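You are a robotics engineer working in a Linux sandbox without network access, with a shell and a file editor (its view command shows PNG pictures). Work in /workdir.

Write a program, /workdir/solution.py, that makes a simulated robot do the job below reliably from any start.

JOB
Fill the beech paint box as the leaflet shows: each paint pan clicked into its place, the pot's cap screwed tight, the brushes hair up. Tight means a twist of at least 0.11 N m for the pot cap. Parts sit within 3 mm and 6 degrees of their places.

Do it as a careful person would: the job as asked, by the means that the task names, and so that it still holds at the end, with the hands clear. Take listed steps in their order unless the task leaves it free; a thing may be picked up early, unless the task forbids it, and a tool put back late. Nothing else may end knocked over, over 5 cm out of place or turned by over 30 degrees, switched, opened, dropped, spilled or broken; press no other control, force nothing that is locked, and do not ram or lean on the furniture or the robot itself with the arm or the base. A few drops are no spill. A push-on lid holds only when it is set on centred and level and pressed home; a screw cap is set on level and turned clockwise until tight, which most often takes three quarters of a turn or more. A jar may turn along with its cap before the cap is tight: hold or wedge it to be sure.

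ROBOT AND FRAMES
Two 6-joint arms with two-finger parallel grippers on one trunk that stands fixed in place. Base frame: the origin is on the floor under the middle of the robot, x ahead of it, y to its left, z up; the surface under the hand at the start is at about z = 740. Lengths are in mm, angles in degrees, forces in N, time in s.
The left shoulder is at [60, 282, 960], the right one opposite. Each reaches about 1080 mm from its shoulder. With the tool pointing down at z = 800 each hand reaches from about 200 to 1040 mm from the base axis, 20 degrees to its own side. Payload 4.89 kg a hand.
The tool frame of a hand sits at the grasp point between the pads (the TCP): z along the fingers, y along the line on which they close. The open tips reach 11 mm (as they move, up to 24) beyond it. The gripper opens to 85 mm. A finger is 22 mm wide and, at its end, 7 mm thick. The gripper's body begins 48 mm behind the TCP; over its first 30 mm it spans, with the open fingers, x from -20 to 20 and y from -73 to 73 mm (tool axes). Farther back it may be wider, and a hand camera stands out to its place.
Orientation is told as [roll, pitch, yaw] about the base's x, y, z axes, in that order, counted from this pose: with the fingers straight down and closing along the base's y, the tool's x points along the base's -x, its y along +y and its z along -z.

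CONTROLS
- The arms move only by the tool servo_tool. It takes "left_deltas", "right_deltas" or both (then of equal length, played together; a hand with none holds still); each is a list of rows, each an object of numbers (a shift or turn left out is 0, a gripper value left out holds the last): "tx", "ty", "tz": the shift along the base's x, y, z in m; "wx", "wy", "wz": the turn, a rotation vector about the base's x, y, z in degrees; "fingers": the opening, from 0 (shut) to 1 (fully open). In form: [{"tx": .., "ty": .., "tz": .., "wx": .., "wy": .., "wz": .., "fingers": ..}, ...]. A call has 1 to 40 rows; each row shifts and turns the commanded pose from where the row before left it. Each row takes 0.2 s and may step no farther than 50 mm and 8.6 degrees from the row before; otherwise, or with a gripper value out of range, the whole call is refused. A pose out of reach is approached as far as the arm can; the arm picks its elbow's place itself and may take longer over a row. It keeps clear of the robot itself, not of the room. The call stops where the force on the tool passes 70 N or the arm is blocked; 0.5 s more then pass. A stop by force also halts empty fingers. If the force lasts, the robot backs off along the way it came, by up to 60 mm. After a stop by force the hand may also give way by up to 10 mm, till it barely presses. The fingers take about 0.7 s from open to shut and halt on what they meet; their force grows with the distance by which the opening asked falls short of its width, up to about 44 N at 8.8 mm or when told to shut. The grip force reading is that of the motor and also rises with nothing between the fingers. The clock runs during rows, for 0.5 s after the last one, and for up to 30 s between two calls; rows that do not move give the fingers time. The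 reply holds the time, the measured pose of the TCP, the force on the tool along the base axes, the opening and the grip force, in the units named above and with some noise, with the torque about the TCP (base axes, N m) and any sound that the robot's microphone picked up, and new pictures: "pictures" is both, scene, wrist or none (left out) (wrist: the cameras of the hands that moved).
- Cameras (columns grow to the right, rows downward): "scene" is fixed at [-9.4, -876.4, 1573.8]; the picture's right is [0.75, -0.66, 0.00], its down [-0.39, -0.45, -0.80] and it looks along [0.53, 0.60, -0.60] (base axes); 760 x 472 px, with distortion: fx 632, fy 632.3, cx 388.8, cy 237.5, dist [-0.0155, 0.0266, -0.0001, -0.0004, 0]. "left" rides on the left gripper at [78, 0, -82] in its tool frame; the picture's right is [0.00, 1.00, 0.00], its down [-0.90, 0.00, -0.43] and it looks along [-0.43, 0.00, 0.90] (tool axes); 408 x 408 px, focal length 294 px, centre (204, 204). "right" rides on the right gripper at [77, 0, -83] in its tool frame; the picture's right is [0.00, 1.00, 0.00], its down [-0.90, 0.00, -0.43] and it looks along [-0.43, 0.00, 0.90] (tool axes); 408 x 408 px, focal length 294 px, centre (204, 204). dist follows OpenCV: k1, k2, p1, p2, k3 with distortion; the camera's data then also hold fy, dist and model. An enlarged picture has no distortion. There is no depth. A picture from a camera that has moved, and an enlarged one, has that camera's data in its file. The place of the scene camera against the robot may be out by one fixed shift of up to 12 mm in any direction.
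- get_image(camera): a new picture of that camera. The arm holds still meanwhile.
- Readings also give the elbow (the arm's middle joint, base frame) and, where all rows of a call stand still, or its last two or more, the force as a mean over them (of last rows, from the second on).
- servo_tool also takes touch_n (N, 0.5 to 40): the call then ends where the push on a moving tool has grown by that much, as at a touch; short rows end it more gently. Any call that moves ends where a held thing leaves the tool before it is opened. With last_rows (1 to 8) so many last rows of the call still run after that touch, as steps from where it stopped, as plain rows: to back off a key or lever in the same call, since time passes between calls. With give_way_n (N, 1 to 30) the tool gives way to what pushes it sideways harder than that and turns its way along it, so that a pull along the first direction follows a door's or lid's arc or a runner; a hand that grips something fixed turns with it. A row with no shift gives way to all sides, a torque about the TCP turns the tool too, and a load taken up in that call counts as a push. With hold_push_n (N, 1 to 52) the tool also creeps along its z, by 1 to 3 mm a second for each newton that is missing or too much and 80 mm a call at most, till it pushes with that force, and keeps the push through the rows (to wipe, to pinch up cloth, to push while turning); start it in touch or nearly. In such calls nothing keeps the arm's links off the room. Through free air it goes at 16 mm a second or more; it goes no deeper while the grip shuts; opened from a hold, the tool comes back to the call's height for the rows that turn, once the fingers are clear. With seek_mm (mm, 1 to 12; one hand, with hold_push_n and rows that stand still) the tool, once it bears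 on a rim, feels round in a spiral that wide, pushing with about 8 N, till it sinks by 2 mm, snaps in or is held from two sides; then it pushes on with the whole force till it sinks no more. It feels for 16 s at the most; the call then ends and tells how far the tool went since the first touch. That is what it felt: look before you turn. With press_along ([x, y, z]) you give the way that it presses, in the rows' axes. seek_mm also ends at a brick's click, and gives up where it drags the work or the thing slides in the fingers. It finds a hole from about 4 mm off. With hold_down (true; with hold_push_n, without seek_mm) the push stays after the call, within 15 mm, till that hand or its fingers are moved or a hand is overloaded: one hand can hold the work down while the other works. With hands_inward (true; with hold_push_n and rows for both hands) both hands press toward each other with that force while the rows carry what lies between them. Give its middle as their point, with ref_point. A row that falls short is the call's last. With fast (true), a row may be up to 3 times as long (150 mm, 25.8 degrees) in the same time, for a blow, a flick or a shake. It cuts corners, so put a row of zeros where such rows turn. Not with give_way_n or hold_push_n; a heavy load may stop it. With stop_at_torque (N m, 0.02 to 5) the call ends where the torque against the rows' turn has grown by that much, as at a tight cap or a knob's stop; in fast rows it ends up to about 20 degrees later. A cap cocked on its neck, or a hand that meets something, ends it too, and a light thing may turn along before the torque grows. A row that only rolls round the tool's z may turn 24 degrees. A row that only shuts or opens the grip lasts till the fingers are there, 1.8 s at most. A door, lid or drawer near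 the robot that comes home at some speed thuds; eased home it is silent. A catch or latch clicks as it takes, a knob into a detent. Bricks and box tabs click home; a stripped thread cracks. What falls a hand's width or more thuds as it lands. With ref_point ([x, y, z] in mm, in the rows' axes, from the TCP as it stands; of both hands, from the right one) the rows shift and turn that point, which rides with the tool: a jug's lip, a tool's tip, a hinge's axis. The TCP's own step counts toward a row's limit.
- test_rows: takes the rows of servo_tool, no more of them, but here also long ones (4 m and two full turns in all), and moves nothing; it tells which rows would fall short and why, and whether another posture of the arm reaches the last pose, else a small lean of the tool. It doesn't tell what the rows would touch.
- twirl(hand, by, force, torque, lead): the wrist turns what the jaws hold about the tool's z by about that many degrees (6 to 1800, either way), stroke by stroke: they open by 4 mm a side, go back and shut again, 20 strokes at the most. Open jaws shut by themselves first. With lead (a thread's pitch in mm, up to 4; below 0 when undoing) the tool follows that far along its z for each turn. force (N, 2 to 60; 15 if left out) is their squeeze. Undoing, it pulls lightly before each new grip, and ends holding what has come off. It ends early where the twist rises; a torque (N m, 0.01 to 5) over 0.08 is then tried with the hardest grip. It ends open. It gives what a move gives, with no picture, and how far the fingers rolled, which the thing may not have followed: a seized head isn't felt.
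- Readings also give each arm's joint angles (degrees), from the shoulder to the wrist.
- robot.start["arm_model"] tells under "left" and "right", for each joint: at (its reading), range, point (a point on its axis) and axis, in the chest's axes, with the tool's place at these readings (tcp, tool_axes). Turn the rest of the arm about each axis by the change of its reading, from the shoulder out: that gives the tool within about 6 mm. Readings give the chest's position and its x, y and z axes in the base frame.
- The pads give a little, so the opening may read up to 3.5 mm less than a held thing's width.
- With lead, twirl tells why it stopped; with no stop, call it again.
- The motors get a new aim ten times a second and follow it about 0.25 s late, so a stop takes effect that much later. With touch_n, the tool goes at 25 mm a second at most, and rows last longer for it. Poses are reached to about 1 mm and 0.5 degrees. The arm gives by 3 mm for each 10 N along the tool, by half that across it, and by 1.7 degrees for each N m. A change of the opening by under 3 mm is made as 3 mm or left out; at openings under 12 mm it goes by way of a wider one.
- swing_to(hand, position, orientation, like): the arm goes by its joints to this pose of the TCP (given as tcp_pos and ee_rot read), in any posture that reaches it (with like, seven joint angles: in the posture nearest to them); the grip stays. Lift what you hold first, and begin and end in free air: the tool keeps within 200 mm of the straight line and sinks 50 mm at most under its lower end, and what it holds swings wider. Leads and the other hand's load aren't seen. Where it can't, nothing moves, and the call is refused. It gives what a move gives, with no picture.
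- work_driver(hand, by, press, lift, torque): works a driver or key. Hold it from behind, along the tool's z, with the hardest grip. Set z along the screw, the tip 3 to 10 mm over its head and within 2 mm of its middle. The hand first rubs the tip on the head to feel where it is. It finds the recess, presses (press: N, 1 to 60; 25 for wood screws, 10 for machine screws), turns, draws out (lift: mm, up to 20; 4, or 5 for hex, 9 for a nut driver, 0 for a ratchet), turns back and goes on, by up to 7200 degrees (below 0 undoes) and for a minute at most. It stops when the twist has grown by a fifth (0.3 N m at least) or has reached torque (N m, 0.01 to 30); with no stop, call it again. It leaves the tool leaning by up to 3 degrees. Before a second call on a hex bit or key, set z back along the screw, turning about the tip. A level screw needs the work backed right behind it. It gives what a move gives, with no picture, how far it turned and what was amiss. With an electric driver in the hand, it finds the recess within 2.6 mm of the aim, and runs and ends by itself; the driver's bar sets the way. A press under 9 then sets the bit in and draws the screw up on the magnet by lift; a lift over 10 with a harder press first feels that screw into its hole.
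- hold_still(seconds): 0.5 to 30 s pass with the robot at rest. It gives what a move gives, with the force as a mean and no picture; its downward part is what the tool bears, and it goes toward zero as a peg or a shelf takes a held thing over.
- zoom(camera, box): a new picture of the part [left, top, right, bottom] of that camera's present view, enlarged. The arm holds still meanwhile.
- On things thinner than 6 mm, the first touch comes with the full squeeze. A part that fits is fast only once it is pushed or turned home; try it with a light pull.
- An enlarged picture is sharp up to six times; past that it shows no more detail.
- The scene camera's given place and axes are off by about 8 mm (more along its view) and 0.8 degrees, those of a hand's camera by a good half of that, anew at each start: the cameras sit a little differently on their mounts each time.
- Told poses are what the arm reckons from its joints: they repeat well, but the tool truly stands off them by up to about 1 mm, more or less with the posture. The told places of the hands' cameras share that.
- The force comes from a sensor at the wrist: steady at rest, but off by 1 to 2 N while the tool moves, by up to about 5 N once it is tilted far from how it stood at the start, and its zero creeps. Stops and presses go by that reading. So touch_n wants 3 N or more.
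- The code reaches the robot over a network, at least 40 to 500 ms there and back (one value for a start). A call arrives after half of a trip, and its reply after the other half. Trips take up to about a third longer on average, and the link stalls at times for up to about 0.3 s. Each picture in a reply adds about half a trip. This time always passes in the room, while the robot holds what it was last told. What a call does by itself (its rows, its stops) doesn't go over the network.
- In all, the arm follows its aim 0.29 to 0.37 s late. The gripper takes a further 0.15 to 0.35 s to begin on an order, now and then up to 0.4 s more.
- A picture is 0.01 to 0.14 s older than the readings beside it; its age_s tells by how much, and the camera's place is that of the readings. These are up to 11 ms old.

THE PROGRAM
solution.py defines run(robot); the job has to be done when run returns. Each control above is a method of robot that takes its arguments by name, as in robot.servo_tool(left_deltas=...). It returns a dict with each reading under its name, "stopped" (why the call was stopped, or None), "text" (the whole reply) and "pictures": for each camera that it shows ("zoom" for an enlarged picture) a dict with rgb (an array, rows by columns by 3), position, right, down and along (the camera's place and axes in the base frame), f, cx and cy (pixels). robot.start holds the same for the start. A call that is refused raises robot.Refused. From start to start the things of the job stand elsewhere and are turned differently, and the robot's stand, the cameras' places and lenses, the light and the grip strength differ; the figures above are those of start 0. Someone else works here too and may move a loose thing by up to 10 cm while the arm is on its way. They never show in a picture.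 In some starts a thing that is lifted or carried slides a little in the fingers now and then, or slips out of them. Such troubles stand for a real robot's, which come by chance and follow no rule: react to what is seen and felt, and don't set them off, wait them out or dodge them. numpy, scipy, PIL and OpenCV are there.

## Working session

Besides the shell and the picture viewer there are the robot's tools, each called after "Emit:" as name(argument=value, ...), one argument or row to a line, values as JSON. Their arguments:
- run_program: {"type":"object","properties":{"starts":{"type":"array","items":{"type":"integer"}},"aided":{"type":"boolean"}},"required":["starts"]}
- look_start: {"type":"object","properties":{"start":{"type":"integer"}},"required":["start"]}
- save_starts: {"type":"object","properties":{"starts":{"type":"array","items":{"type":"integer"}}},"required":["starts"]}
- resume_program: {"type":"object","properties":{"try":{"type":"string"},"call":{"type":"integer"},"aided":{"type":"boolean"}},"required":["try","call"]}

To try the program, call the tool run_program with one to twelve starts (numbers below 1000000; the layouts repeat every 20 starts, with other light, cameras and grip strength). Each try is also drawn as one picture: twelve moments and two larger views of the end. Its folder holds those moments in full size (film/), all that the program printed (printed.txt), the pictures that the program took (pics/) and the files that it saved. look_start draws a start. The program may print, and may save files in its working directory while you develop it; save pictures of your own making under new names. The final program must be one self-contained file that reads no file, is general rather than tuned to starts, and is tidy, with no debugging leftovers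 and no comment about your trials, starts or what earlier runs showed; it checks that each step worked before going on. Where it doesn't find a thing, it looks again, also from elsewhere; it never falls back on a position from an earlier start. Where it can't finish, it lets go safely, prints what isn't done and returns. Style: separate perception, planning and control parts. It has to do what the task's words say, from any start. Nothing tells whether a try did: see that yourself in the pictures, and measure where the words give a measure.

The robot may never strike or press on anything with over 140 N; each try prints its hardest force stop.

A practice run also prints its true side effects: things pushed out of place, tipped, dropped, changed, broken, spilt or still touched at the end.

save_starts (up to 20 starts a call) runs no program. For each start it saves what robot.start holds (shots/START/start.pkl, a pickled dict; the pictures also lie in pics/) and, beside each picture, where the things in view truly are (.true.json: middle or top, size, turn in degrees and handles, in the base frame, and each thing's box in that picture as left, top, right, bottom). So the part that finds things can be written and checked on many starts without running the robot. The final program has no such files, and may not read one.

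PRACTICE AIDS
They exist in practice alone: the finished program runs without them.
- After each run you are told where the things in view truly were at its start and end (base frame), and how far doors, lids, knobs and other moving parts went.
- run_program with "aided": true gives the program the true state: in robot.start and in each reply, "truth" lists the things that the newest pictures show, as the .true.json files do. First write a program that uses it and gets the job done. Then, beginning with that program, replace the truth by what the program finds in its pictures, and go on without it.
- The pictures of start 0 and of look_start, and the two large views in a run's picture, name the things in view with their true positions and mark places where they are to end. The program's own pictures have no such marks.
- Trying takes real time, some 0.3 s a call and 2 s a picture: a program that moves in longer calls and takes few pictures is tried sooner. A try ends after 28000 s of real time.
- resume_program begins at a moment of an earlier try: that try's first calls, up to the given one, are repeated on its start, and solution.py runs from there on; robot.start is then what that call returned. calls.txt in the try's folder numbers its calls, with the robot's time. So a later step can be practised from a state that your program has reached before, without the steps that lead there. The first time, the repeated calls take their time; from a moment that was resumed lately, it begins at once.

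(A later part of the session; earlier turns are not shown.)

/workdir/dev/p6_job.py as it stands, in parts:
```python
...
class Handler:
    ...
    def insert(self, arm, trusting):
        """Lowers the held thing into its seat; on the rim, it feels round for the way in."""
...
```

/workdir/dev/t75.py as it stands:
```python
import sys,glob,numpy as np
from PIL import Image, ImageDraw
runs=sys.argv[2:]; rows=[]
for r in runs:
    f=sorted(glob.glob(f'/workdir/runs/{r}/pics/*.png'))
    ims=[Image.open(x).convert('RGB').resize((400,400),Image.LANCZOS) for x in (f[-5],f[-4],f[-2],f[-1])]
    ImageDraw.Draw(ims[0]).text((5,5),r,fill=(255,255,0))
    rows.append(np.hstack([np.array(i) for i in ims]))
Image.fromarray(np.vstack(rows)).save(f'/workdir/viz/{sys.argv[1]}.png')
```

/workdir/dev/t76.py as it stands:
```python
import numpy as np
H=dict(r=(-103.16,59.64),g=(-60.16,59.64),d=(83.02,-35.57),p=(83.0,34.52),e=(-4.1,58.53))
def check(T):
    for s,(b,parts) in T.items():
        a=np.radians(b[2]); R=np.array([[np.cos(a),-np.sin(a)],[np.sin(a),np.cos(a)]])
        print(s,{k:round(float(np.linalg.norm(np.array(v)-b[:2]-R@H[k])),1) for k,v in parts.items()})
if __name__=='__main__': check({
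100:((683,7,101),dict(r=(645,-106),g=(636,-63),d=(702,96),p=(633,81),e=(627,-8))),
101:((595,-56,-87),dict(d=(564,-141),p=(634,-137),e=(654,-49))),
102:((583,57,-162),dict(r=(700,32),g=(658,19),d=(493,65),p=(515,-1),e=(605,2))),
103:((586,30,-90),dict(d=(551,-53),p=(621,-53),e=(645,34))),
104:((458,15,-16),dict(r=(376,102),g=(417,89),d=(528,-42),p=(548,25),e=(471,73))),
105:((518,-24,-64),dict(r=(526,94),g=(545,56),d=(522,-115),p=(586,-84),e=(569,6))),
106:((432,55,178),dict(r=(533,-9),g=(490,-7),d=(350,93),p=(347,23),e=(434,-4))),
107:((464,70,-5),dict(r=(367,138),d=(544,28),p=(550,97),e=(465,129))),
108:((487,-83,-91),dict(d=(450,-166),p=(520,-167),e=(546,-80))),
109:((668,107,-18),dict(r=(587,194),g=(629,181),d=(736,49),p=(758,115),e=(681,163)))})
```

Emit:
run_program(
  starts=[110,111,112,113,114,115,116,117,118,119],
)

```text
start 110: the program ran to its end; ended at 895 s after 628 calls; force stops 0; side effects: none; picture: runs/027_start110/film.png
truly, at the start (base frame, mm): beech paint box middle [688.0, -22.0, 763.0], turned -93.0 degrees; red paintbrush middle [636.0, -286.0, 756.0], turned 150.0 degrees; green paintbrush middle [680.0, -308.0, 756.0], turned -26.0 degrees; mixing dish middle [489.0, -358.0, 748.0], turned 84.0 degrees; square water pot middle [548.0, -26.0, 762.0], turned -118.0 degrees; block eraser middle [673.0, -443.0, 748.0], turned -50.0 degrees; yellow paint pan middle [475.0, 205.0, 745.0], turned 24.0 degrees; orange paint pan middle [489.0, 43.0, 745.0], turned -33.0 degrees; red paint pan middle [845.0, 381.0, 745.0], turned -119.0 degrees; pink paint pan middle [661.0, 196.0, 745.0], turned 83.0 degrees; purple paint pan middle [453.0, 328.0, 745.0], turned -136.0 degrees; blue paint pan middle [651.0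, 462.0, 745.0], turned -140.0 degrees; teal paint pan middle [746.0, 193.0, 745.0], turned 145.0 degrees; green paint pan middle [586.0, 279.0, 745.0], turned -66.0 degrees; beige paint pan middle [651.0, 264.0, 745.0], turned 165.0 degrees; brown paint pan middle [626.0, 150.0, 745.0], turned 11.0 degrees
truly, at the end (base frame, mm): beech paint box middle [689.0, -22.0, 763.0], turned -93.0 degrees; green paintbrush middle [751.0, 34.0, 828.0], turned 77.0 degrees; mixing dish middle [650.0, -104.0, 763.0], turned 65.0 degrees; square water pot middle [720.0, -106.0, 770.0], turned -94.0 degrees; block eraser middle [748.0, -21.0, 763.0], turned -92.0 degrees; red paint pan middle [702.0, 33.0, 766.0], turned -93.0 degrees; pink paint pan middle [701.0, 10.0, 766.0], turned 87.0 degrees; purple paint pan middle [700.0, -12.0, 766.0], turned -93.0 degrees; blue paint pan middle [699.0, -35.0, 766.0], turned 87.0 degrees; green paint pan middle [648.0, 58.0, 766.0], turned -92.0 degrees; beige paint pan middle [647.0, 36.0, 766.0], turned 88.0 degrees; brown paint pan middle [646.0, 13.0, 766.0], turned 87.0 degrees; grey paint pan middle [645.0, -10.0, 766.0], turned -92.0 degrees; black paint pan middle [644.0, -33.0, 766.0], turned 88.0 degrees; pot cap middle [720.0, -106.0, 789.0], turned 135.0 degrees; washi tape roll middle [488.0, 789.0, 957.0], turned 113.0 degrees
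The pink pan: it slid in the fingers.
The pot: it slid in the fingers.
The paint box is filled.

start 111: the program ran to its end; ended at 964 s after 680 calls; force stops 0; side effects: none; picture: runs/027_start111/film.png
truly, at the start (base frame, mm): beech paint box middle [603.0, 132.0, 763.0], turned -84.0 degrees; red paintbrush middle [563.0, -161.0, 756.0], turned 155.0 degrees; green paintbrush middle [608.0, -179.0, 756.0], turned -21.0 degrees; mixing dish middle [463.0, 40.0, 748.0], turned 10.0 degrees; square water pot middle [480.0, -48.0, 762.0], turned 147.0 degrees; block eraser middle [817.0, -129.0, 748.0], turned 95.0 degrees; yellow paint pan middle [549.0, 578.0, 745.0], turned -137.0 degrees; orange paint pan middle [771.0, 570.0, 745.0], turned -135.0 degrees; red paint pan middle [511.0, 466.0, 745.0], turned 59.0 degrees; pink paint pan middle [398.0, 89.0, 745.0], turned -163.0 degrees; purple paint pan middle [492.0, 302.0, 745.0], turned 63.0 degrees; blue paint pan middle [353.0, 462.0, 745.0], turned 136.0 degrees; teal paint pan middle [611.0, 458.0, 745.0], turned 70.0 degrees; green paint pan middle [642.0, 305.0, 745.0], turned 88.0 degrees; beige paint pan middle [739.0, 508.0, 745.0], turned 116.0 degrees; brown paint pan middle [582.0, 390.0, 745.0], turned 90.0 degrees
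truly, at the end (base frame, mm): beech paint box middle [604.0, 129.0, 763.0], turned -84.0 degrees; red paintbrush middle [652.0, 238.0, 829.0], turned -14.0 degrees; green paintbrush middle [657.0, 195.0, 828.0], turned 111.0 degrees; mixing dish middle [576.0, 44.0, 763.0], turned 12.0 degrees; square water pot middle [646.0, 50.0, 770.0], turned -176.0 degrees; block eraser middle [661.0, 139.0, 763.0], turned 96.0 degrees; yellow paint pan middle [604.0, 231.0, 766.0], turned 96.0 degrees; orange paint pan middle [606.0, 208.0, 766.0], turned -84.0 degrees; red paint pan middle [608.0, 186.0, 766.0], turned 96.0 degrees; pink paint pan middle [611.0, 163.0, 766.0], turned -84.0 degrees; purple paint pan middle [613.0, 141.0, 766.0], turned 96.0 degrees; blue paint pan middle [615.0, 118.0, 766.0], turned 96.0 degrees; teal paint pan middle [549.0, 226.0, 766.0], turned 96.0 degrees; green paint pan middle [551.0, 203.0, 766.0], turned 95.0 degrees; beige paint pan middle [554.0, 180.0, 766.0], turned 96.0 degrees; brown paint pan middle [556.0, 158.0, 766.0], turned 96.0 degrees
The beige pan: it slid in the fingers.
The eraser: it slid in the fingers.
The pot: it slid in the fingers.
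The red brush: it slid in the fingers.
The green brush: it slid in the fingers.
The paint box is filled.

start 112: the program ran to its end; ended at 774 s after 578 calls; force stops 0; side effects: none; picture: runs/027_start112/film.png
truly, at the start (base frame, mm): beech paint box middle [444.0, 8.0, 763.0], turned -7.0 degrees; red paintbrush middle [683.0, -117.0, 756.0], turned -170.0 degrees; green paintbrush middle [730.0, -105.0, 756.0], turned 14.0 degrees; mixing dish middle [834.0, -273.0, 748.0], turned -3.0 degrees; square water pot middle [434.0, -241.0, 762.0], turned 65.0 degrees; block eraser middle [475.0, -368.0, 748.0], turned -94.0 degrees; yellow paint pan middle [459.0, 305.0, 745.0], turned -10.0 degrees; orange paint pan middle [603.0, 456.0, 745.0], turned 69.0 degrees; red paint pan middle [763.0, 447.0, 745.0], turned 29.0 degrees; pink paint pan middle [667.0, 35.0, 745.0], turned 18.0 degrees; purple paint pan middle [745.0, 265.0, 745.0], turned 88.0 degrees; blue paint pan middle [468.0, 409.0, 745.0], turned 86.0 degrees; teal paint pan middle [689.0, 399.0, 745.0], turned 160.0 degrees; green paint pan middle [570.0, 179.0, 745.0], turned 39.0 degrees; beige paint pan middle [496.0, 461.0, 745.0], turned 91.0 degrees; brown paint pan middle [584.0, 256.0, 745.0], turned -130.0 degrees
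truly, at the end (base frame, mm): beech paint box middle [445.0, 10.0, 763.0], turned -7.0 degrees; red paintbrush middle [350.0, 81.0, 829.0], turned -134.0 degrees; green paintbrush middle [393.0, 76.0, 828.0], turned -157.0 degrees; mixing dish middle [523.0, -36.0, 763.0], turned 17.0 degrees; square water pot middle [531.0, 34.0, 770.0], turned 82.0 degrees; block eraser middle [448.0, 68.0, 763.0], turned -7.0 degrees; yellow paint pan middle [346.0, 31.0, 766.0], turned -7.0 degrees; orange paint pan middle [368.0, 29.0, 766.0], turned -7.0 degrees; red paint pan middle [391.0, 26.0, 766.0], turned -7.0 degrees; pink paint pan middle [414.0, 24.0, 766.0], turned -7.0 degrees; purple paint pan middle [436.0, 21.0, 766.0], turned -7.0 degrees; blue paint pan middle [459.0, 18.0, 766.0], turned -7.0 degrees; teal paint pan middle [340.0, -23.0, 766.0], turned 173.0 degrees; green paint pan middle [362.0, -26.0, 766.0], turned -7.0 degrees; beige paint pan middle [385.0, -28.0, 766.0], turned -7.0 degrees; brown paint pan middle [407.0, -31.0, 766.0], turned 173.0 degrees
The paint box is filled.

start 113: the program ran to its end; ended at 928 s after 665 calls; force stops 0; side effects: none; picture: runs/027_start113/film.png
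truly, at the start (base frame, mm): beech paint box middle [674.0, -70.0, 763.0], turned -78.0 degrees; red paintbrush middle [697.0, -317.0, 756.0], turned 180.0 degrees; green paintbrush middle [746.0, -314.0, 756.0], turned 4.0 degrees; mixing dish middle [634.0, -407.0, 748.0], turned -88.0 degrees; square water pot middle [482.0, -296.0, 762.0], turned -145.0 degrees; block eraser middle [655.0, -479.0, 748.0], turned 63.0 degrees; yellow paint pan middle [687.0, 109.0, 745.0], turned 105.0 degrees; orange paint pan middle [933.0, 156.0, 745.0], turned 119.0 degrees; red paint pan middle [510.0, 61.0, 745.0], turned 34.0 degrees; pink paint pan middle [516.0, 130.0, 745.0], turned 95.0 degrees; purple paint pan middle [900.0, 207.0, 745.0], turned -80.0 degrees; blue paint pan middle [514.0, -81.0, 745.0], turned -178.0 degrees; teal paint pan middle [614.0, 113.0, 745.0], turned 137.0 degrees; green paint pan middle [783.0, 339.0, 745.0], turned 43.0 degrees; beige paint pan middle [480.0, -28.0, 745.0], turned -25.0 degrees; brown paint pan middle [810.0, -53.0, 745.0], turned -172.0 degrees
truly, at the end (base frame, mm): beech paint box middle [667.0, -100.0, 763.0], turned -80.0 degrees; red paintbrush middle [708.0, 12.0, 829.0], turned -27.0 degrees; green paintbrush middle [715.0, -31.0, 828.0], turned 129.0 degrees; mixing dish middle [647.0, -188.0, 764.0], turned -62.0 degrees; square water pot middle [715.0, -175.0, 770.0], turned -171.0 degrees; block eraser middle [724.0, -86.0, 763.0], turned 100.0 degrees; yellow paint pan middle [659.0, 1.0, 766.0], turned 100.0 degrees; orange paint pan middle [663.0, -21.0, 766.0], turned 100.0 degrees; red paint pan middle [667.0, -43.0, 766.0], turned 100.0 degrees; pink paint pan middle [671.0, -66.0, 766.0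], turned 100.0 degrees; purple paint pan middle [675.0, -88.0, 766.0], turned -80.0 degrees; blue paint pan middle [679.0, -110.0, 766.0], turned 100.0 degrees; teal paint pan middle [605.0, -8.0, 766.0], turned 100.0 degrees; green paint pan middle [609.0, -31.0, 766.0], turned 100.0 degrees; brown paint pan middle [617.0, -75.0, 766.0], turned 100.0 degrees; grey paint pan middle [621.0, -98.0, 766.0], turned 100.0 degrees
Trying again, as the box has been moved.
The eraser: it slid in the fingers.
The cap: it slid in the fingers.
The red brush: it slid in the fingers.
The paint box is filled.

start 114: the program ran to its end; ended at 944 s after 670 calls; force stops 0; side effects: none; picture: runs/027_start114/film.png
truly, at the start (base frame, mm): beech paint box middle [714.0, 13.0, 763.0], turned -92.0 degrees; red paintbrush middle [636.0, -216.0, 756.0], turned 168.0 degrees; green paintbrush middle [684.0, -223.0, 756.0], turned -8.0 degrees; mixing dish middle [550.0, 6.0, 748.0], turned -41.0 degrees; square water pot middle [720.0, -421.0, 762.0], turned -94.0 degrees; block eraser middle [539.0, -77.0, 748.0], turned -76.0 degrees; yellow paint pan middle [728.0, 322.0, 745.0], turned 151.0 degrees; orange paint pan middle [626.0, 223.0, 745.0], turned -12.0 degrees; red paint pan middle [747.0, 427.0, 745.0], turned -138.0 degrees; pink paint pan middle [800.0, 366.0, 745.0], turned 67.0 degrees; purple paint pan middle [811.0, 272.0, 745.0], turned 136.0 degrees; blue paint pan middle [827.0, 30.0, 745.0], turned -178.0 degrees; teal paint pan middle [709.0, 489.0, 745.0], turned -78.0 degrees; green paint pan middle [708.0, 194.0, 745.0], turned -155.0 degrees; beige paint pan middle [599.0, 92.0, 745.0], turned -79.0 degrees; brown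 paint pan middle [837.0, 105.0, 745.0], turned 42.0 degrees
truly, at the end (base frame, mm): beech paint box middle [715.0, 9.0, 763.0], turned -93.0 degrees; green paintbrush middle [776.0, 67.0, 828.0], turned -4.0 degrees; mixing dish middle [676.0, -72.0, 763.0], turned -14.0 degrees; square water pot middle [745.0, -75.0, 770.0], turned -94.0 degrees; block eraser middle [773.0, 11.0, 763.0], turned -92.0 degrees; yellow paint pan middle [730.0, 110.0, 766.0], turned 87.0 degrees; red paint pan middle [728.0, 64.0, 766.0], turned -92.0 degrees; pink paint pan middle [727.0, 42.0, 766.0], turned 87.0 degrees; purple paint pan middle [726.0, 19.0, 766.0], turned 87.0 degrees; blue paint pan middle [725.0, -4.0, 766.0], turned -93.0 degrees; teal paint pan middle [675.0, 112.0, 766.0], turned -93.0 degrees; brown paint pan middle [672.0, 44.0, 766.0], turned 87.0 degrees; grey paint pan middle [671.0, 22.0, 766.0], turned -93.0 degrees; black paint pan middle [670.0, -1.0, 766.0], turned -93.0 degrees; pot cap middle [745.0, -75.0, 789.0], turned 37.0 degrees; washi tape roll middle [538.0, 839.0, 957.0], turned 113.0 degrees
The orange pan: it slipped out of the fingers.
The green pan: it slid in the fingers.
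The paint box is filled.

start 115: the program ran to its end; ended at 1089 s after 597 calls; force stops 0; side effects: none; picture: runs/027_start115/film.png
truly, at the start (base frame, mm): beech paint box middle [737.0, -70.0, 763.0], turned -90.0 degrees; red paintbrush middle [797.0, -369.0, 756.0], turned -168.0 degrees; green paintbrush middle [843.0, -356.0, 756.0], turned 17.0 degrees; mixing dish middle [717.0, -412.0, 748.0], turned 139.0 degrees; square water pot middle [628.0, -320.0, 762.0], turned 1.0 degrees; block eraser middle [571.0, -192.0, 748.0], turned -162.0 degrees; yellow paint pan middle [592.0, 309.0, 745.0], turned 171.0 degrees; orange paint pan middle [604.0, 28.0, 745.0], turned 89.0 degrees; red paint pan middle [779.0, 258.0, 745.0], turned -60.0 degrees; pink paint pan middle [707.0, 124.0, 745.0], turned 78.0 degrees; purple paint pan middle [525.0, 110.0, 745.0], turned -87.0 degrees; blue paint pan middle [655.0, 280.0, 745.0], turned -132.0 degrees; teal paint pan middle [636.0, 155.0, 745.0], turned 135.0 degrees; green paint pan middle [466.0, 247.0, 745.0], turned 175.0 degrees; beige paint pan middle [878.0, 221.0, 745.0], turned -44.0 degrees; brown paint pan middle [818.0, 119.0, 745.0], turned 24.0 degrees
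truly, at the end (base frame, mm): beech paint box middle [738.0, -70.0, 763.0], turned -90.0 degrees; red paintbrush middle [798.0, 32.0, 829.0], turned 102.0 degrees; green paintbrush middle [798.0, -11.0, 828.0], turned 119.0 degrees; mixing dish middle [703.0, -153.0, 763.0], turned 143.0 degrees; square water pot middle [773.0, -153.0, 770.0], turned 0.0 degrees; block eraser middle [797.0, -66.0, 763.0], turned -90.0 degrees; yellow paint pan middle [748.0, 31.0, 766.0], turned 90.0 degrees; orange paint pan middle [748.0, 8.0, 766.0], turned 90.0 degrees; red paint pan middle [749.0, -15.0, 766.0], turned -90.0 degrees; pink paint pan middle [749.0, -37.0, 766.0], turned 90.0 degrees; purple paint pan middle [749.0, -60.0, 766.0], turned -90.0 degrees; blue paint pan middle [749.0, -83.0, 766.0], turned -90.0 degrees; teal paint pan middle [693.0, 31.0, 766.0], turned 90.0 degrees; green paint pan middle [693.0, 8.0, 766.0], turned 90.0 degrees; beige paint pan middle [694.0, -15.0, 766.0], turned -90.0 degrees; brown paint pan middle [694.0, -38.0, 766.0], turned 90.0 degrees
The red pan: it slipped out of the fingers.
The paint box is filled.

start 116: the program ran to its end; ended at 6257 s after 3293 calls; force stops 0; side effects: none; picture: runs/027_start116/film.png
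truly, at the start (base frame, mm): beech paint box middle [624.0, 149.0, 763.0], turned -94.0 degrees; red paintbrush middle [652.0, -135.0, 756.0], turned -178.0 degrees; green paintbrush middle [701.0, -130.0, 756.0], turned 6.0 degrees; mixing dish middle [422.0, -102.0, 748.0], turned 60.0 degrees; square water pot middle [764.0, -104.0, 762.0], turned -106.0 degrees; block eraser middle [644.0, -317.0, 748.0], turned -54.0 degrees; yellow paint pan middle [638.0, 337.0, 745.0], turned -104.0 degrees; orange paint pan middle [565.0, 382.0, 745.0], turned 81.0 degrees; red paint pan middle [571.0, 335.0, 745.0], turned 17.0 degrees; pink paint pan middle [750.0, 164.0, 745.0], turned -114.0 degrees; purple paint pan middle [612.0, 530.0, 745.0], turned 123.0 degrees; blue paint pan middle [763.0, 371.0, 745.0], turned -8.0 degrees; teal paint pan middle [464.0, 173.0, 745.0], turned -7.0 degrees; green paint pan middle [649.0, 399.0, 745.0], turned -136.0 degrees; beige paint pan middle [515.0, 331.0, 745.0], turned 94.0 degrees; brown paint pan middle [696.0, 536.0, 745.0], turned 31.0 degrees
truly, at the end (base frame, mm): beech paint box middle [622.0, 151.0, 763.0], turned -98.0 degrees; mixing dish middle [577.0, 73.0, 763.0], turned 12.0 degrees; square water pot middle [471.0, -31.0, 762.0], turned -60.0 degrees; block eraser middle [681.0, 148.0, 763.0], turned -98.0 degrees; yellow paint pan middle [646.0, 250.0, 766.0], turned -98.0 degrees; orange paint pan middle [643.0, 227.0, 766.0], turned 82.0 degrees; red paint pan middle [640.0, 205.0, 766.0], turned 82.0 degrees; pink paint pan middle [637.0, 182.0, 766.0], turned -98.0 degrees; purple paint pan middle [634.0, 160.0, 766.0], turned 82.0 degrees; blue paint pan middle [631.0, 137.0, 766.0], turned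 -98.0 degrees; teal paint pan middle [592.0, 257.0, 766.0], turned 82.0 degrees; green paint pan middle [589.0, 234.0, 766.0], turned -98.0 degrees; beige paint pan middle [586.0, 212.0, 766.0], turned 82.0 degrees; brown paint pan middle [583.0, 189.0, 766.0], turned 82.0 degrees; grey paint pan middle [648.0, 70.0, 753.0], turned 85.0 degrees; black paint pan middle [577.0, 144.0, 766.0], turned 82.0 degrees
The teal pan: the fingers did not get hold of it.
The grey pan: it slipped out of the fingers.
The grey pan: it is nowhere to be seen.
The grey pan: it is nowhere to be seen.
The grey pan: it is nowhere to be seen.
The black pan: it slipped out of the fingers.
The pot: it does not go in.
The pot: it slid in the fingers.
The pot: it does not go in.
The pot: it slid in the fingers.
The pot: it does not go in.
The pot: it does not go in.
The pot: it slid in the fingers.
The pot: it slid in the fingers.
The pot: it slid in the fingers.
The pot: it does not go in.
The grey pan: it is not where it was.
The grey pan: the fingers did not get hold of it.
The grey pan: it is nowhere to be seen.
The grey pan: it is nowhere to be seen.
The pot: it does not go in.
The pot: it does not go in.
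The pot: it slid in the fingers.
The pot: it slipped out of the fingers.
The pot: it does not go in.
The pot: it does not go in.
The pot: it does not go in.
The pot: it does not go in.
The pot: it does not go in.
The pot: it does not go in.
The grey pan: it is not where it was.
The grey pan: it is nowhere to be seen.
The grey pan: the fingers did not get hold of it.
The grey pan: it is nowhere to be seen.
The pot: it does not go in.
The pot: it does not go in.
The pot: it does not go in.
The pot: it does not go in.
The pot: it does not go in.
The pot: it does not go in.
The pot: it does not go in.
The pot: it does not go in.
The pot: it does not go in.
The pot: it does not go in.
Not done: grey pan, pot, cap

start 117: the program ran to its end; ended at 724 s after 551 calls; force stops 0; side effects: none; picture: runs/027_start117/film.png
truly, at the start (base frame, mm): beech paint box middle [408.0, -40.0, 763.0], turned -82.0 degrees; red paintbrush middle [568.0, -313.0, 756.0], turned -171.0 degrees; green paintbrush middle [615.0, -302.0, 756.0], turned 14.0 degrees; mixing dish middle [408.0, -417.0, 748.0], turned -1.0 degrees; square water pot middle [551.0, -202.0, 762.0], turned -45.0 degrees; block eraser middle [483.0, -379.0, 748.0], turned 104.0 degrees; yellow paint pan middle [457.0, 377.0, 745.0], turned -68.0 degrees; orange paint pan middle [619.0, 66.0, 745.0], turned 104.0 degrees; red paint pan middle [643.0, 283.0, 745.0], turned 44.0 degrees; pink paint pan middle [689.0, 52.0, 745.0], turned 69.0 degrees; purple paint pan middle [517.0, 149.0, 745.0], turned -7.0 degrees; blue paint pan middle [321.0, 190.0, 745.0], turned 55.0 degrees; teal paint pan middle [713.0, 449.0, 745.0], turned 50.0 degrees; green paint pan middle [523.0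, 247.0, 745.0], turned -46.0 degrees; beige paint pan middle [466.0, 249.0, 745.0], turned -137.0 degrees; brown paint pan middle [560.0, -17.0, 745.0], turned -154.0 degrees
truly, at the end (base frame, mm): beech paint box middle [410.0, -41.0, 763.0], turned -81.0 degrees; red paintbrush middle [453.0, 69.0, 829.0], turned -70.0 degrees; green paintbrush middle [461.0, 28.0, 828.0], turned -152.0 degrees; mixing dish middle [388.0, -129.0, 763.0], turned 15.0 degrees; square water pot middle [457.0, -117.0, 770.0], turned 9.0 degrees; block eraser middle [467.0, -29.0, 763.0], turned 99.0 degrees; yellow paint pan middle [405.0, 60.0, 766.0], turned -81.0 degrees; orange paint pan middle [409.0, 38.0, 766.0], turned 99.0 degrees; red paint pan middle [412.0, 16.0, 766.0], turned 99.0 degrees; pink paint pan middle [416.0, -7.0, 766.0], turned 99.0 degrees; purple paint pan middle [419.0, -29.0, 766.0], turned -81.0 degrees; blue paint pan middle [422.0, -52.0, 766.0], turned 99.0 degrees; teal paint pan middle [351.0, 52.0, 766.0], turned -81.0 degrees; green paint pan middle [354.0, 30.0, 766.0], turned -81.0 degrees; beige paint pan middle [358.0, 7.0, 766.0], turned -81.0 degrees; brown paint pan middle [361.0, -15.0, 766.0], turned -81.0 degrees
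The paint box is filled.

start 118: the program ran to its end; ended at 831 s after 559 calls; force stops 0; side effects: none; picture: runs/027_start118/film.png
truly, at the start (base frame, mm): beech paint box middle [637.0, 30.0, 763.0], turned -90.0 degrees; red paintbrush middle [680.0, -199.0, 756.0], turned -171.0 degrees; green paintbrush middle [728.0, -188.0, 756.0], turned 14.0 degrees; mixing dish middle [475.0, -112.0, 748.0], turned -12.0 degrees; square water pot middle [551.0, -361.0, 762.0], turned 13.0 degrees; block eraser middle [817.0, -263.0, 748.0], turned -2.0 degrees; yellow paint pan middle [458.0, 153.0, 745.0], turned 161.0 degrees; orange paint pan middle [565.0, 341.0, 745.0], turned 112.0 degrees; red paint pan middle [724.0, 327.0, 745.0], turned 34.0 degrees; pink paint pan middle [758.0, 36.0, 745.0], turned 79.0 degrees; purple paint pan middle [525.0, 204.0, 745.0], turned -126.0 degrees; blue paint pan middle [473.0, 276.0, 745.0], turned -75.0 degrees; teal paint pan middle [507.0, 67.0, 745.0], turned -5.0 degrees; green paint pan middle [435.0, 211.0, 745.0], turned 111.0 degrees; beige paint pan middle [649.0, 327.0, 745.0], turned 30.0 degrees; brown paint pan middle [499.0, 140.0, 745.0], turned -176.0 degrees
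truly, at the end (base frame, mm): beech paint box middle [637.0, 30.0, 763.0], turned -90.0 degrees; red paintbrush middle [697.0, 134.0, 829.0], turned -59.0 degrees; green paintbrush middle [698.0, 89.0, 828.0], turned -1.0 degrees; mixing dish middle [601.0, -53.0, 763.0], turned 5.0 degrees; square water pot middle [671.0, -52.0, 770.0], turned 0.0 degrees; block eraser middle [695.0, 35.0, 763.0], turned 90.0 degrees; yellow paint pan middle [648.0, 131.0, 766.0], turned 90.0 degrees; orange paint pan middle [647.0, 109.0, 766.0], turned 90.0 degrees; red paint pan middle [647.0, 86.0, 766.0], turned 90.0 degrees; pink paint pan middle [647.0, 63.0, 766.0], turned 90.0 degrees; purple paint pan middle [647.0, 40.0, 766.0], turned -90.0 degrees; blue paint pan middle [647.0, 18.0, 766.0], turned -90.0 degrees; teal paint pan middle [593.0, 131.0, 766.0], turned 90.0 degrees; green paint pan middle [592.0, 109.0, 766.0], turned 90.0 degrees; beige paint pan middle [592.0, 86.0, 766.0], turned 90.0 degrees; brown paint pan middle [592.0, 63.0, 766.0], turned 90.0 degrees
The paint box is filled.

start 119: the program ran to its end; ended at 838 s after 603 calls; force stops 0; side effects: none; picture: runs/027_start119/film.png
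truly, at the start (base frame, mm): beech paint box middle [516.0, 160.0, 763.0], turned -41.0 degrees; red paintbrush middle [656.0, -177.0, 756.0], turned -178.0 degrees; green paintbrush middle [704.0, -172.0, 756.0], turned 6.0 degrees; mixing dish middle [827.0, -171.0, 748.0], turned -48.0 degrees; square water pot middle [654.0, -61.0, 762.0], turned 111.0 degrees; block eraser middle [478.0, -27.0, 748.0], turned 4.0 degrees; yellow paint pan middle [498.0, 436.0, 745.0], turned 7.0 degrees; orange paint pan middle [815.0, 386.0, 745.0], turned 120.0 degrees; red paint pan middle [681.0, 505.0, 745.0], turned -160.0 degrees; pink paint pan middle [739.0, 354.0, 745.0], turned 2.0 degrees; purple paint pan middle [750.0, 249.0, 745.0], turned 142.0 degrees; blue paint pan middle [802.0, 159.0, 745.0], turned 4.0 degrees; teal paint pan middle [620.0, 568.0, 745.0], turned -116.0 degrees; green paint pan middle [572.0, 433.0, 745.0], turned -6.0 degrees; beige paint pan middle [694.0, 303.0, 745.0], turned -107.0 degrees; brown paint pan middle [712.0, 120.0, 745.0], turned 9.0 degrees
truly, at the end (base frame, mm): beech paint box middle [514.0, 160.0, 763.0], turned -41.0 degrees; red paintbrush middle [476.0, 272.0, 829.0], turned 130.0 degrees; green paintbrush middle [508.0, 244.0, 828.0], turned 148.0 degrees; mixing dish middle [552.0, 78.0, 764.0], turned -30.0 degrees; square water pot middle [599.0, 131.0, 770.0], turned 137.0 degrees; block eraser middle [549.0, 207.0, 763.0], turned -41.0 degrees; yellow paint pan middle [445.0, 234.0, 766.0], turned -41.0 degrees; orange paint pan middle [462.0, 219.0, 766.0], turned 139.0 degrees; red paint pan middle [479.0, 204.0, 766.0], turned 139.0 degrees; pink paint pan middle [496.0, 189.0, 766.0], turned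 -41.0 degrees; purple paint pan middle [513.0, 174.0, 766.0], turned 139.0 degrees; blue paint pan middle [530.0, 159.0, 766.0], turned -41.0 degrees; teal paint pan middle [408.0, 193.0, 766.0], turned 139.0 degrees; green paint pan middle [425.0, 178.0, 766.0], turned -41.0 degrees; beige paint pan middle [442.0, 163.0, 766.0], turned -41.0 degrees; brown paint pan middle [460.0, 148.0, 766.0], turned -41.0 degrees
The teal pan: the fingers did not get hold of it.
The paint box is filled.
```

```bash
cd /workdir; python3 dev/t75.py e1 027_start110 027_start111 027_start112 027_start113;  python3 dev/t75.py e2 027_start114 027_start115 027_start116; python3 dev/t75.py e3 027_start117 027_start118 027_start119; python3 - <<'E'
import sys; sys.path.insert(0,'/workdir/dev')
from t76 import check
check({
110:((689,-22,-93),dict(g=(751,34),d=(650,-104),p=(720,-106),e=(748,-21))),
111:((604,129,-84),dict(r=(652,238),g=(657,195),d=(576,44),p=(646,50),e=(661,139))),
112:((445,10,-7),dict(r=(350,81),g=(393,76),d=(523,-36),p=(531,34),e=(448,68))),
113:((667,-100,-80),dict(r=(708,12),g=(715,-31),d=(647,-188),p=(715,-175),e=(724,-86))),
114:((715,9,-93),dict(g=(776,67),d=(676,-72),p=(745,-75),e=(773,11))),
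115:((738,-70,-90),dict(r=(798,32),g=(798,-11),d=(703,-153),p=(773,-153),e=(797,-66))),
116:((622,151,-98),dict(p=(648,70))),
117:((410,-41,-81),dict(r=(453,69),g=(461,28),d=(388,-129),p=(457,-117),e=(467,-29))),
118:((637,30,-90),dict(r=(697,134),g=(698,89),d=(601,-53),p=(671,-52),e=(695,35))),
119:((514,160,-41),dict(r=(476,272),g=(508,244),d=(552,78),p=(599,131),e=(549,207)))})
E
```

```text
110 {'g': 1.2, 'd': 1.3, 'p': 1.1, 'e': 0.3}
111 {'r': 0.6, 'g': 0.1, 'd': 1.8, 'p': 1.0, 'e': 0.8}
112 {'r': 0.8, 'g': 0.7, 'd': 0.6, 'p': 0.6, 'e': 0.6}
113 {'r': 0.2, 'g': 0.7, 'd': 0.6, 'p': 0.8, 'e': 0.2}
114 {'g': 2.0, 'd': 0.9, 'p': 0.7, 'e': 1.2}
115 {'r': 1.2, 'g': 1.2, 'd': 0.6, 'p': 0.5, 'e': 0.5}
116 {'p': 6.9}
117 {'r': 1.2, 'g': 1.5, 'd': 0.5, 'p': 0.6, 'e': 1.2}
118 {'r': 0.9, 'g': 1.8, 'd': 0.4, 'p': 1.1, 'e': 1.0}
119 {'r': 1.0, 'g': 0.6, 'd': 1.5, 'p': 0.7, 'e': 0.3}
```

View /workdir/viz/e2.png

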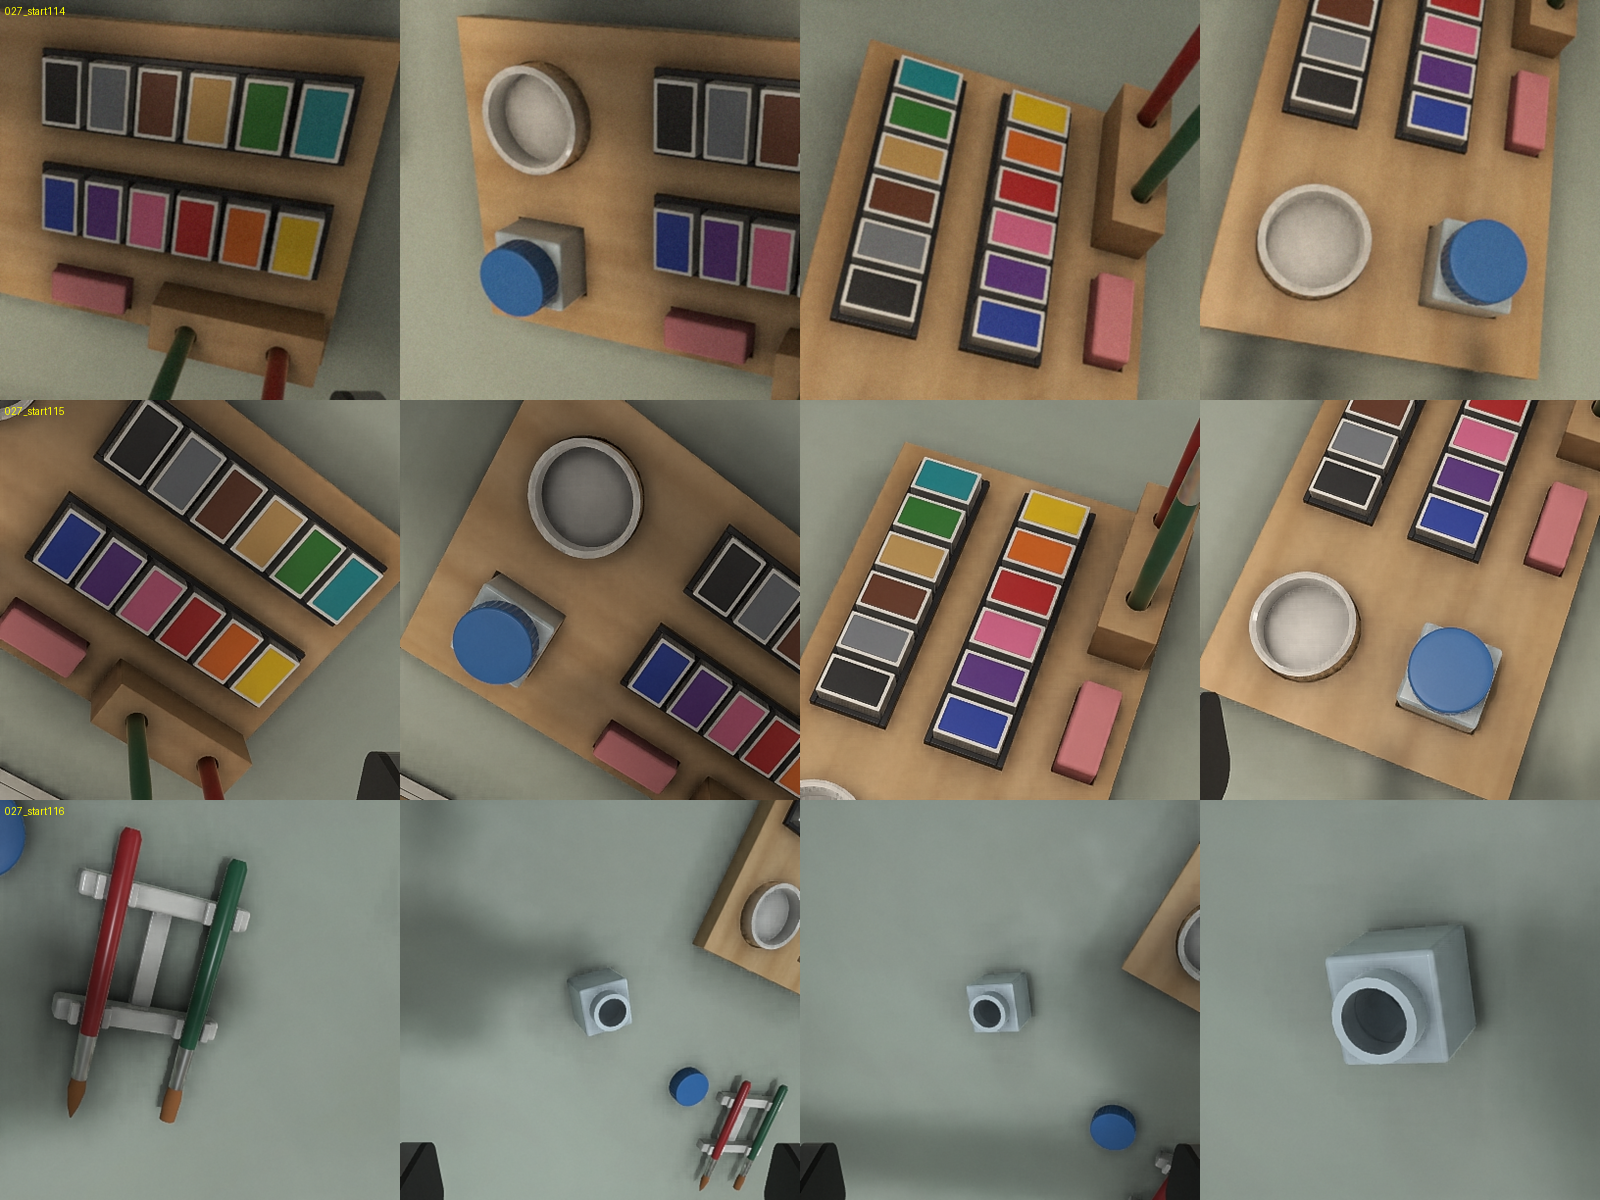

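```bash
cd /workdir; sed -i "s#f=sorted(glob.glob(f'/workdir/runs/{r}/pics/\*.png'))#f=sorted(glob.glob(f'/workdir/runs/{r}/pics/*.png'),key=lambda x:int(x.split('/')[-1].split('_')[0]))#" dev/t75.py; python3 dev/t75.py e3 027_start117 027_start118 027_start119 027_start116; ls runs/027_start116/pics | wc -l; ls runs/027_start116/pics | sort -n | tail -2; ls runs/027_start116/film
```

```text
2896
3385_zoom.json
3385_zoom.png
00_0s.png
01_93s.png
02_238s.png
03_647s.png
04_984s.png
05_1493s.png
06_2156s.png
07_2672s.png
08_3302s.png
09_4301s.png
10_5285s.png
11_6257s.png
```

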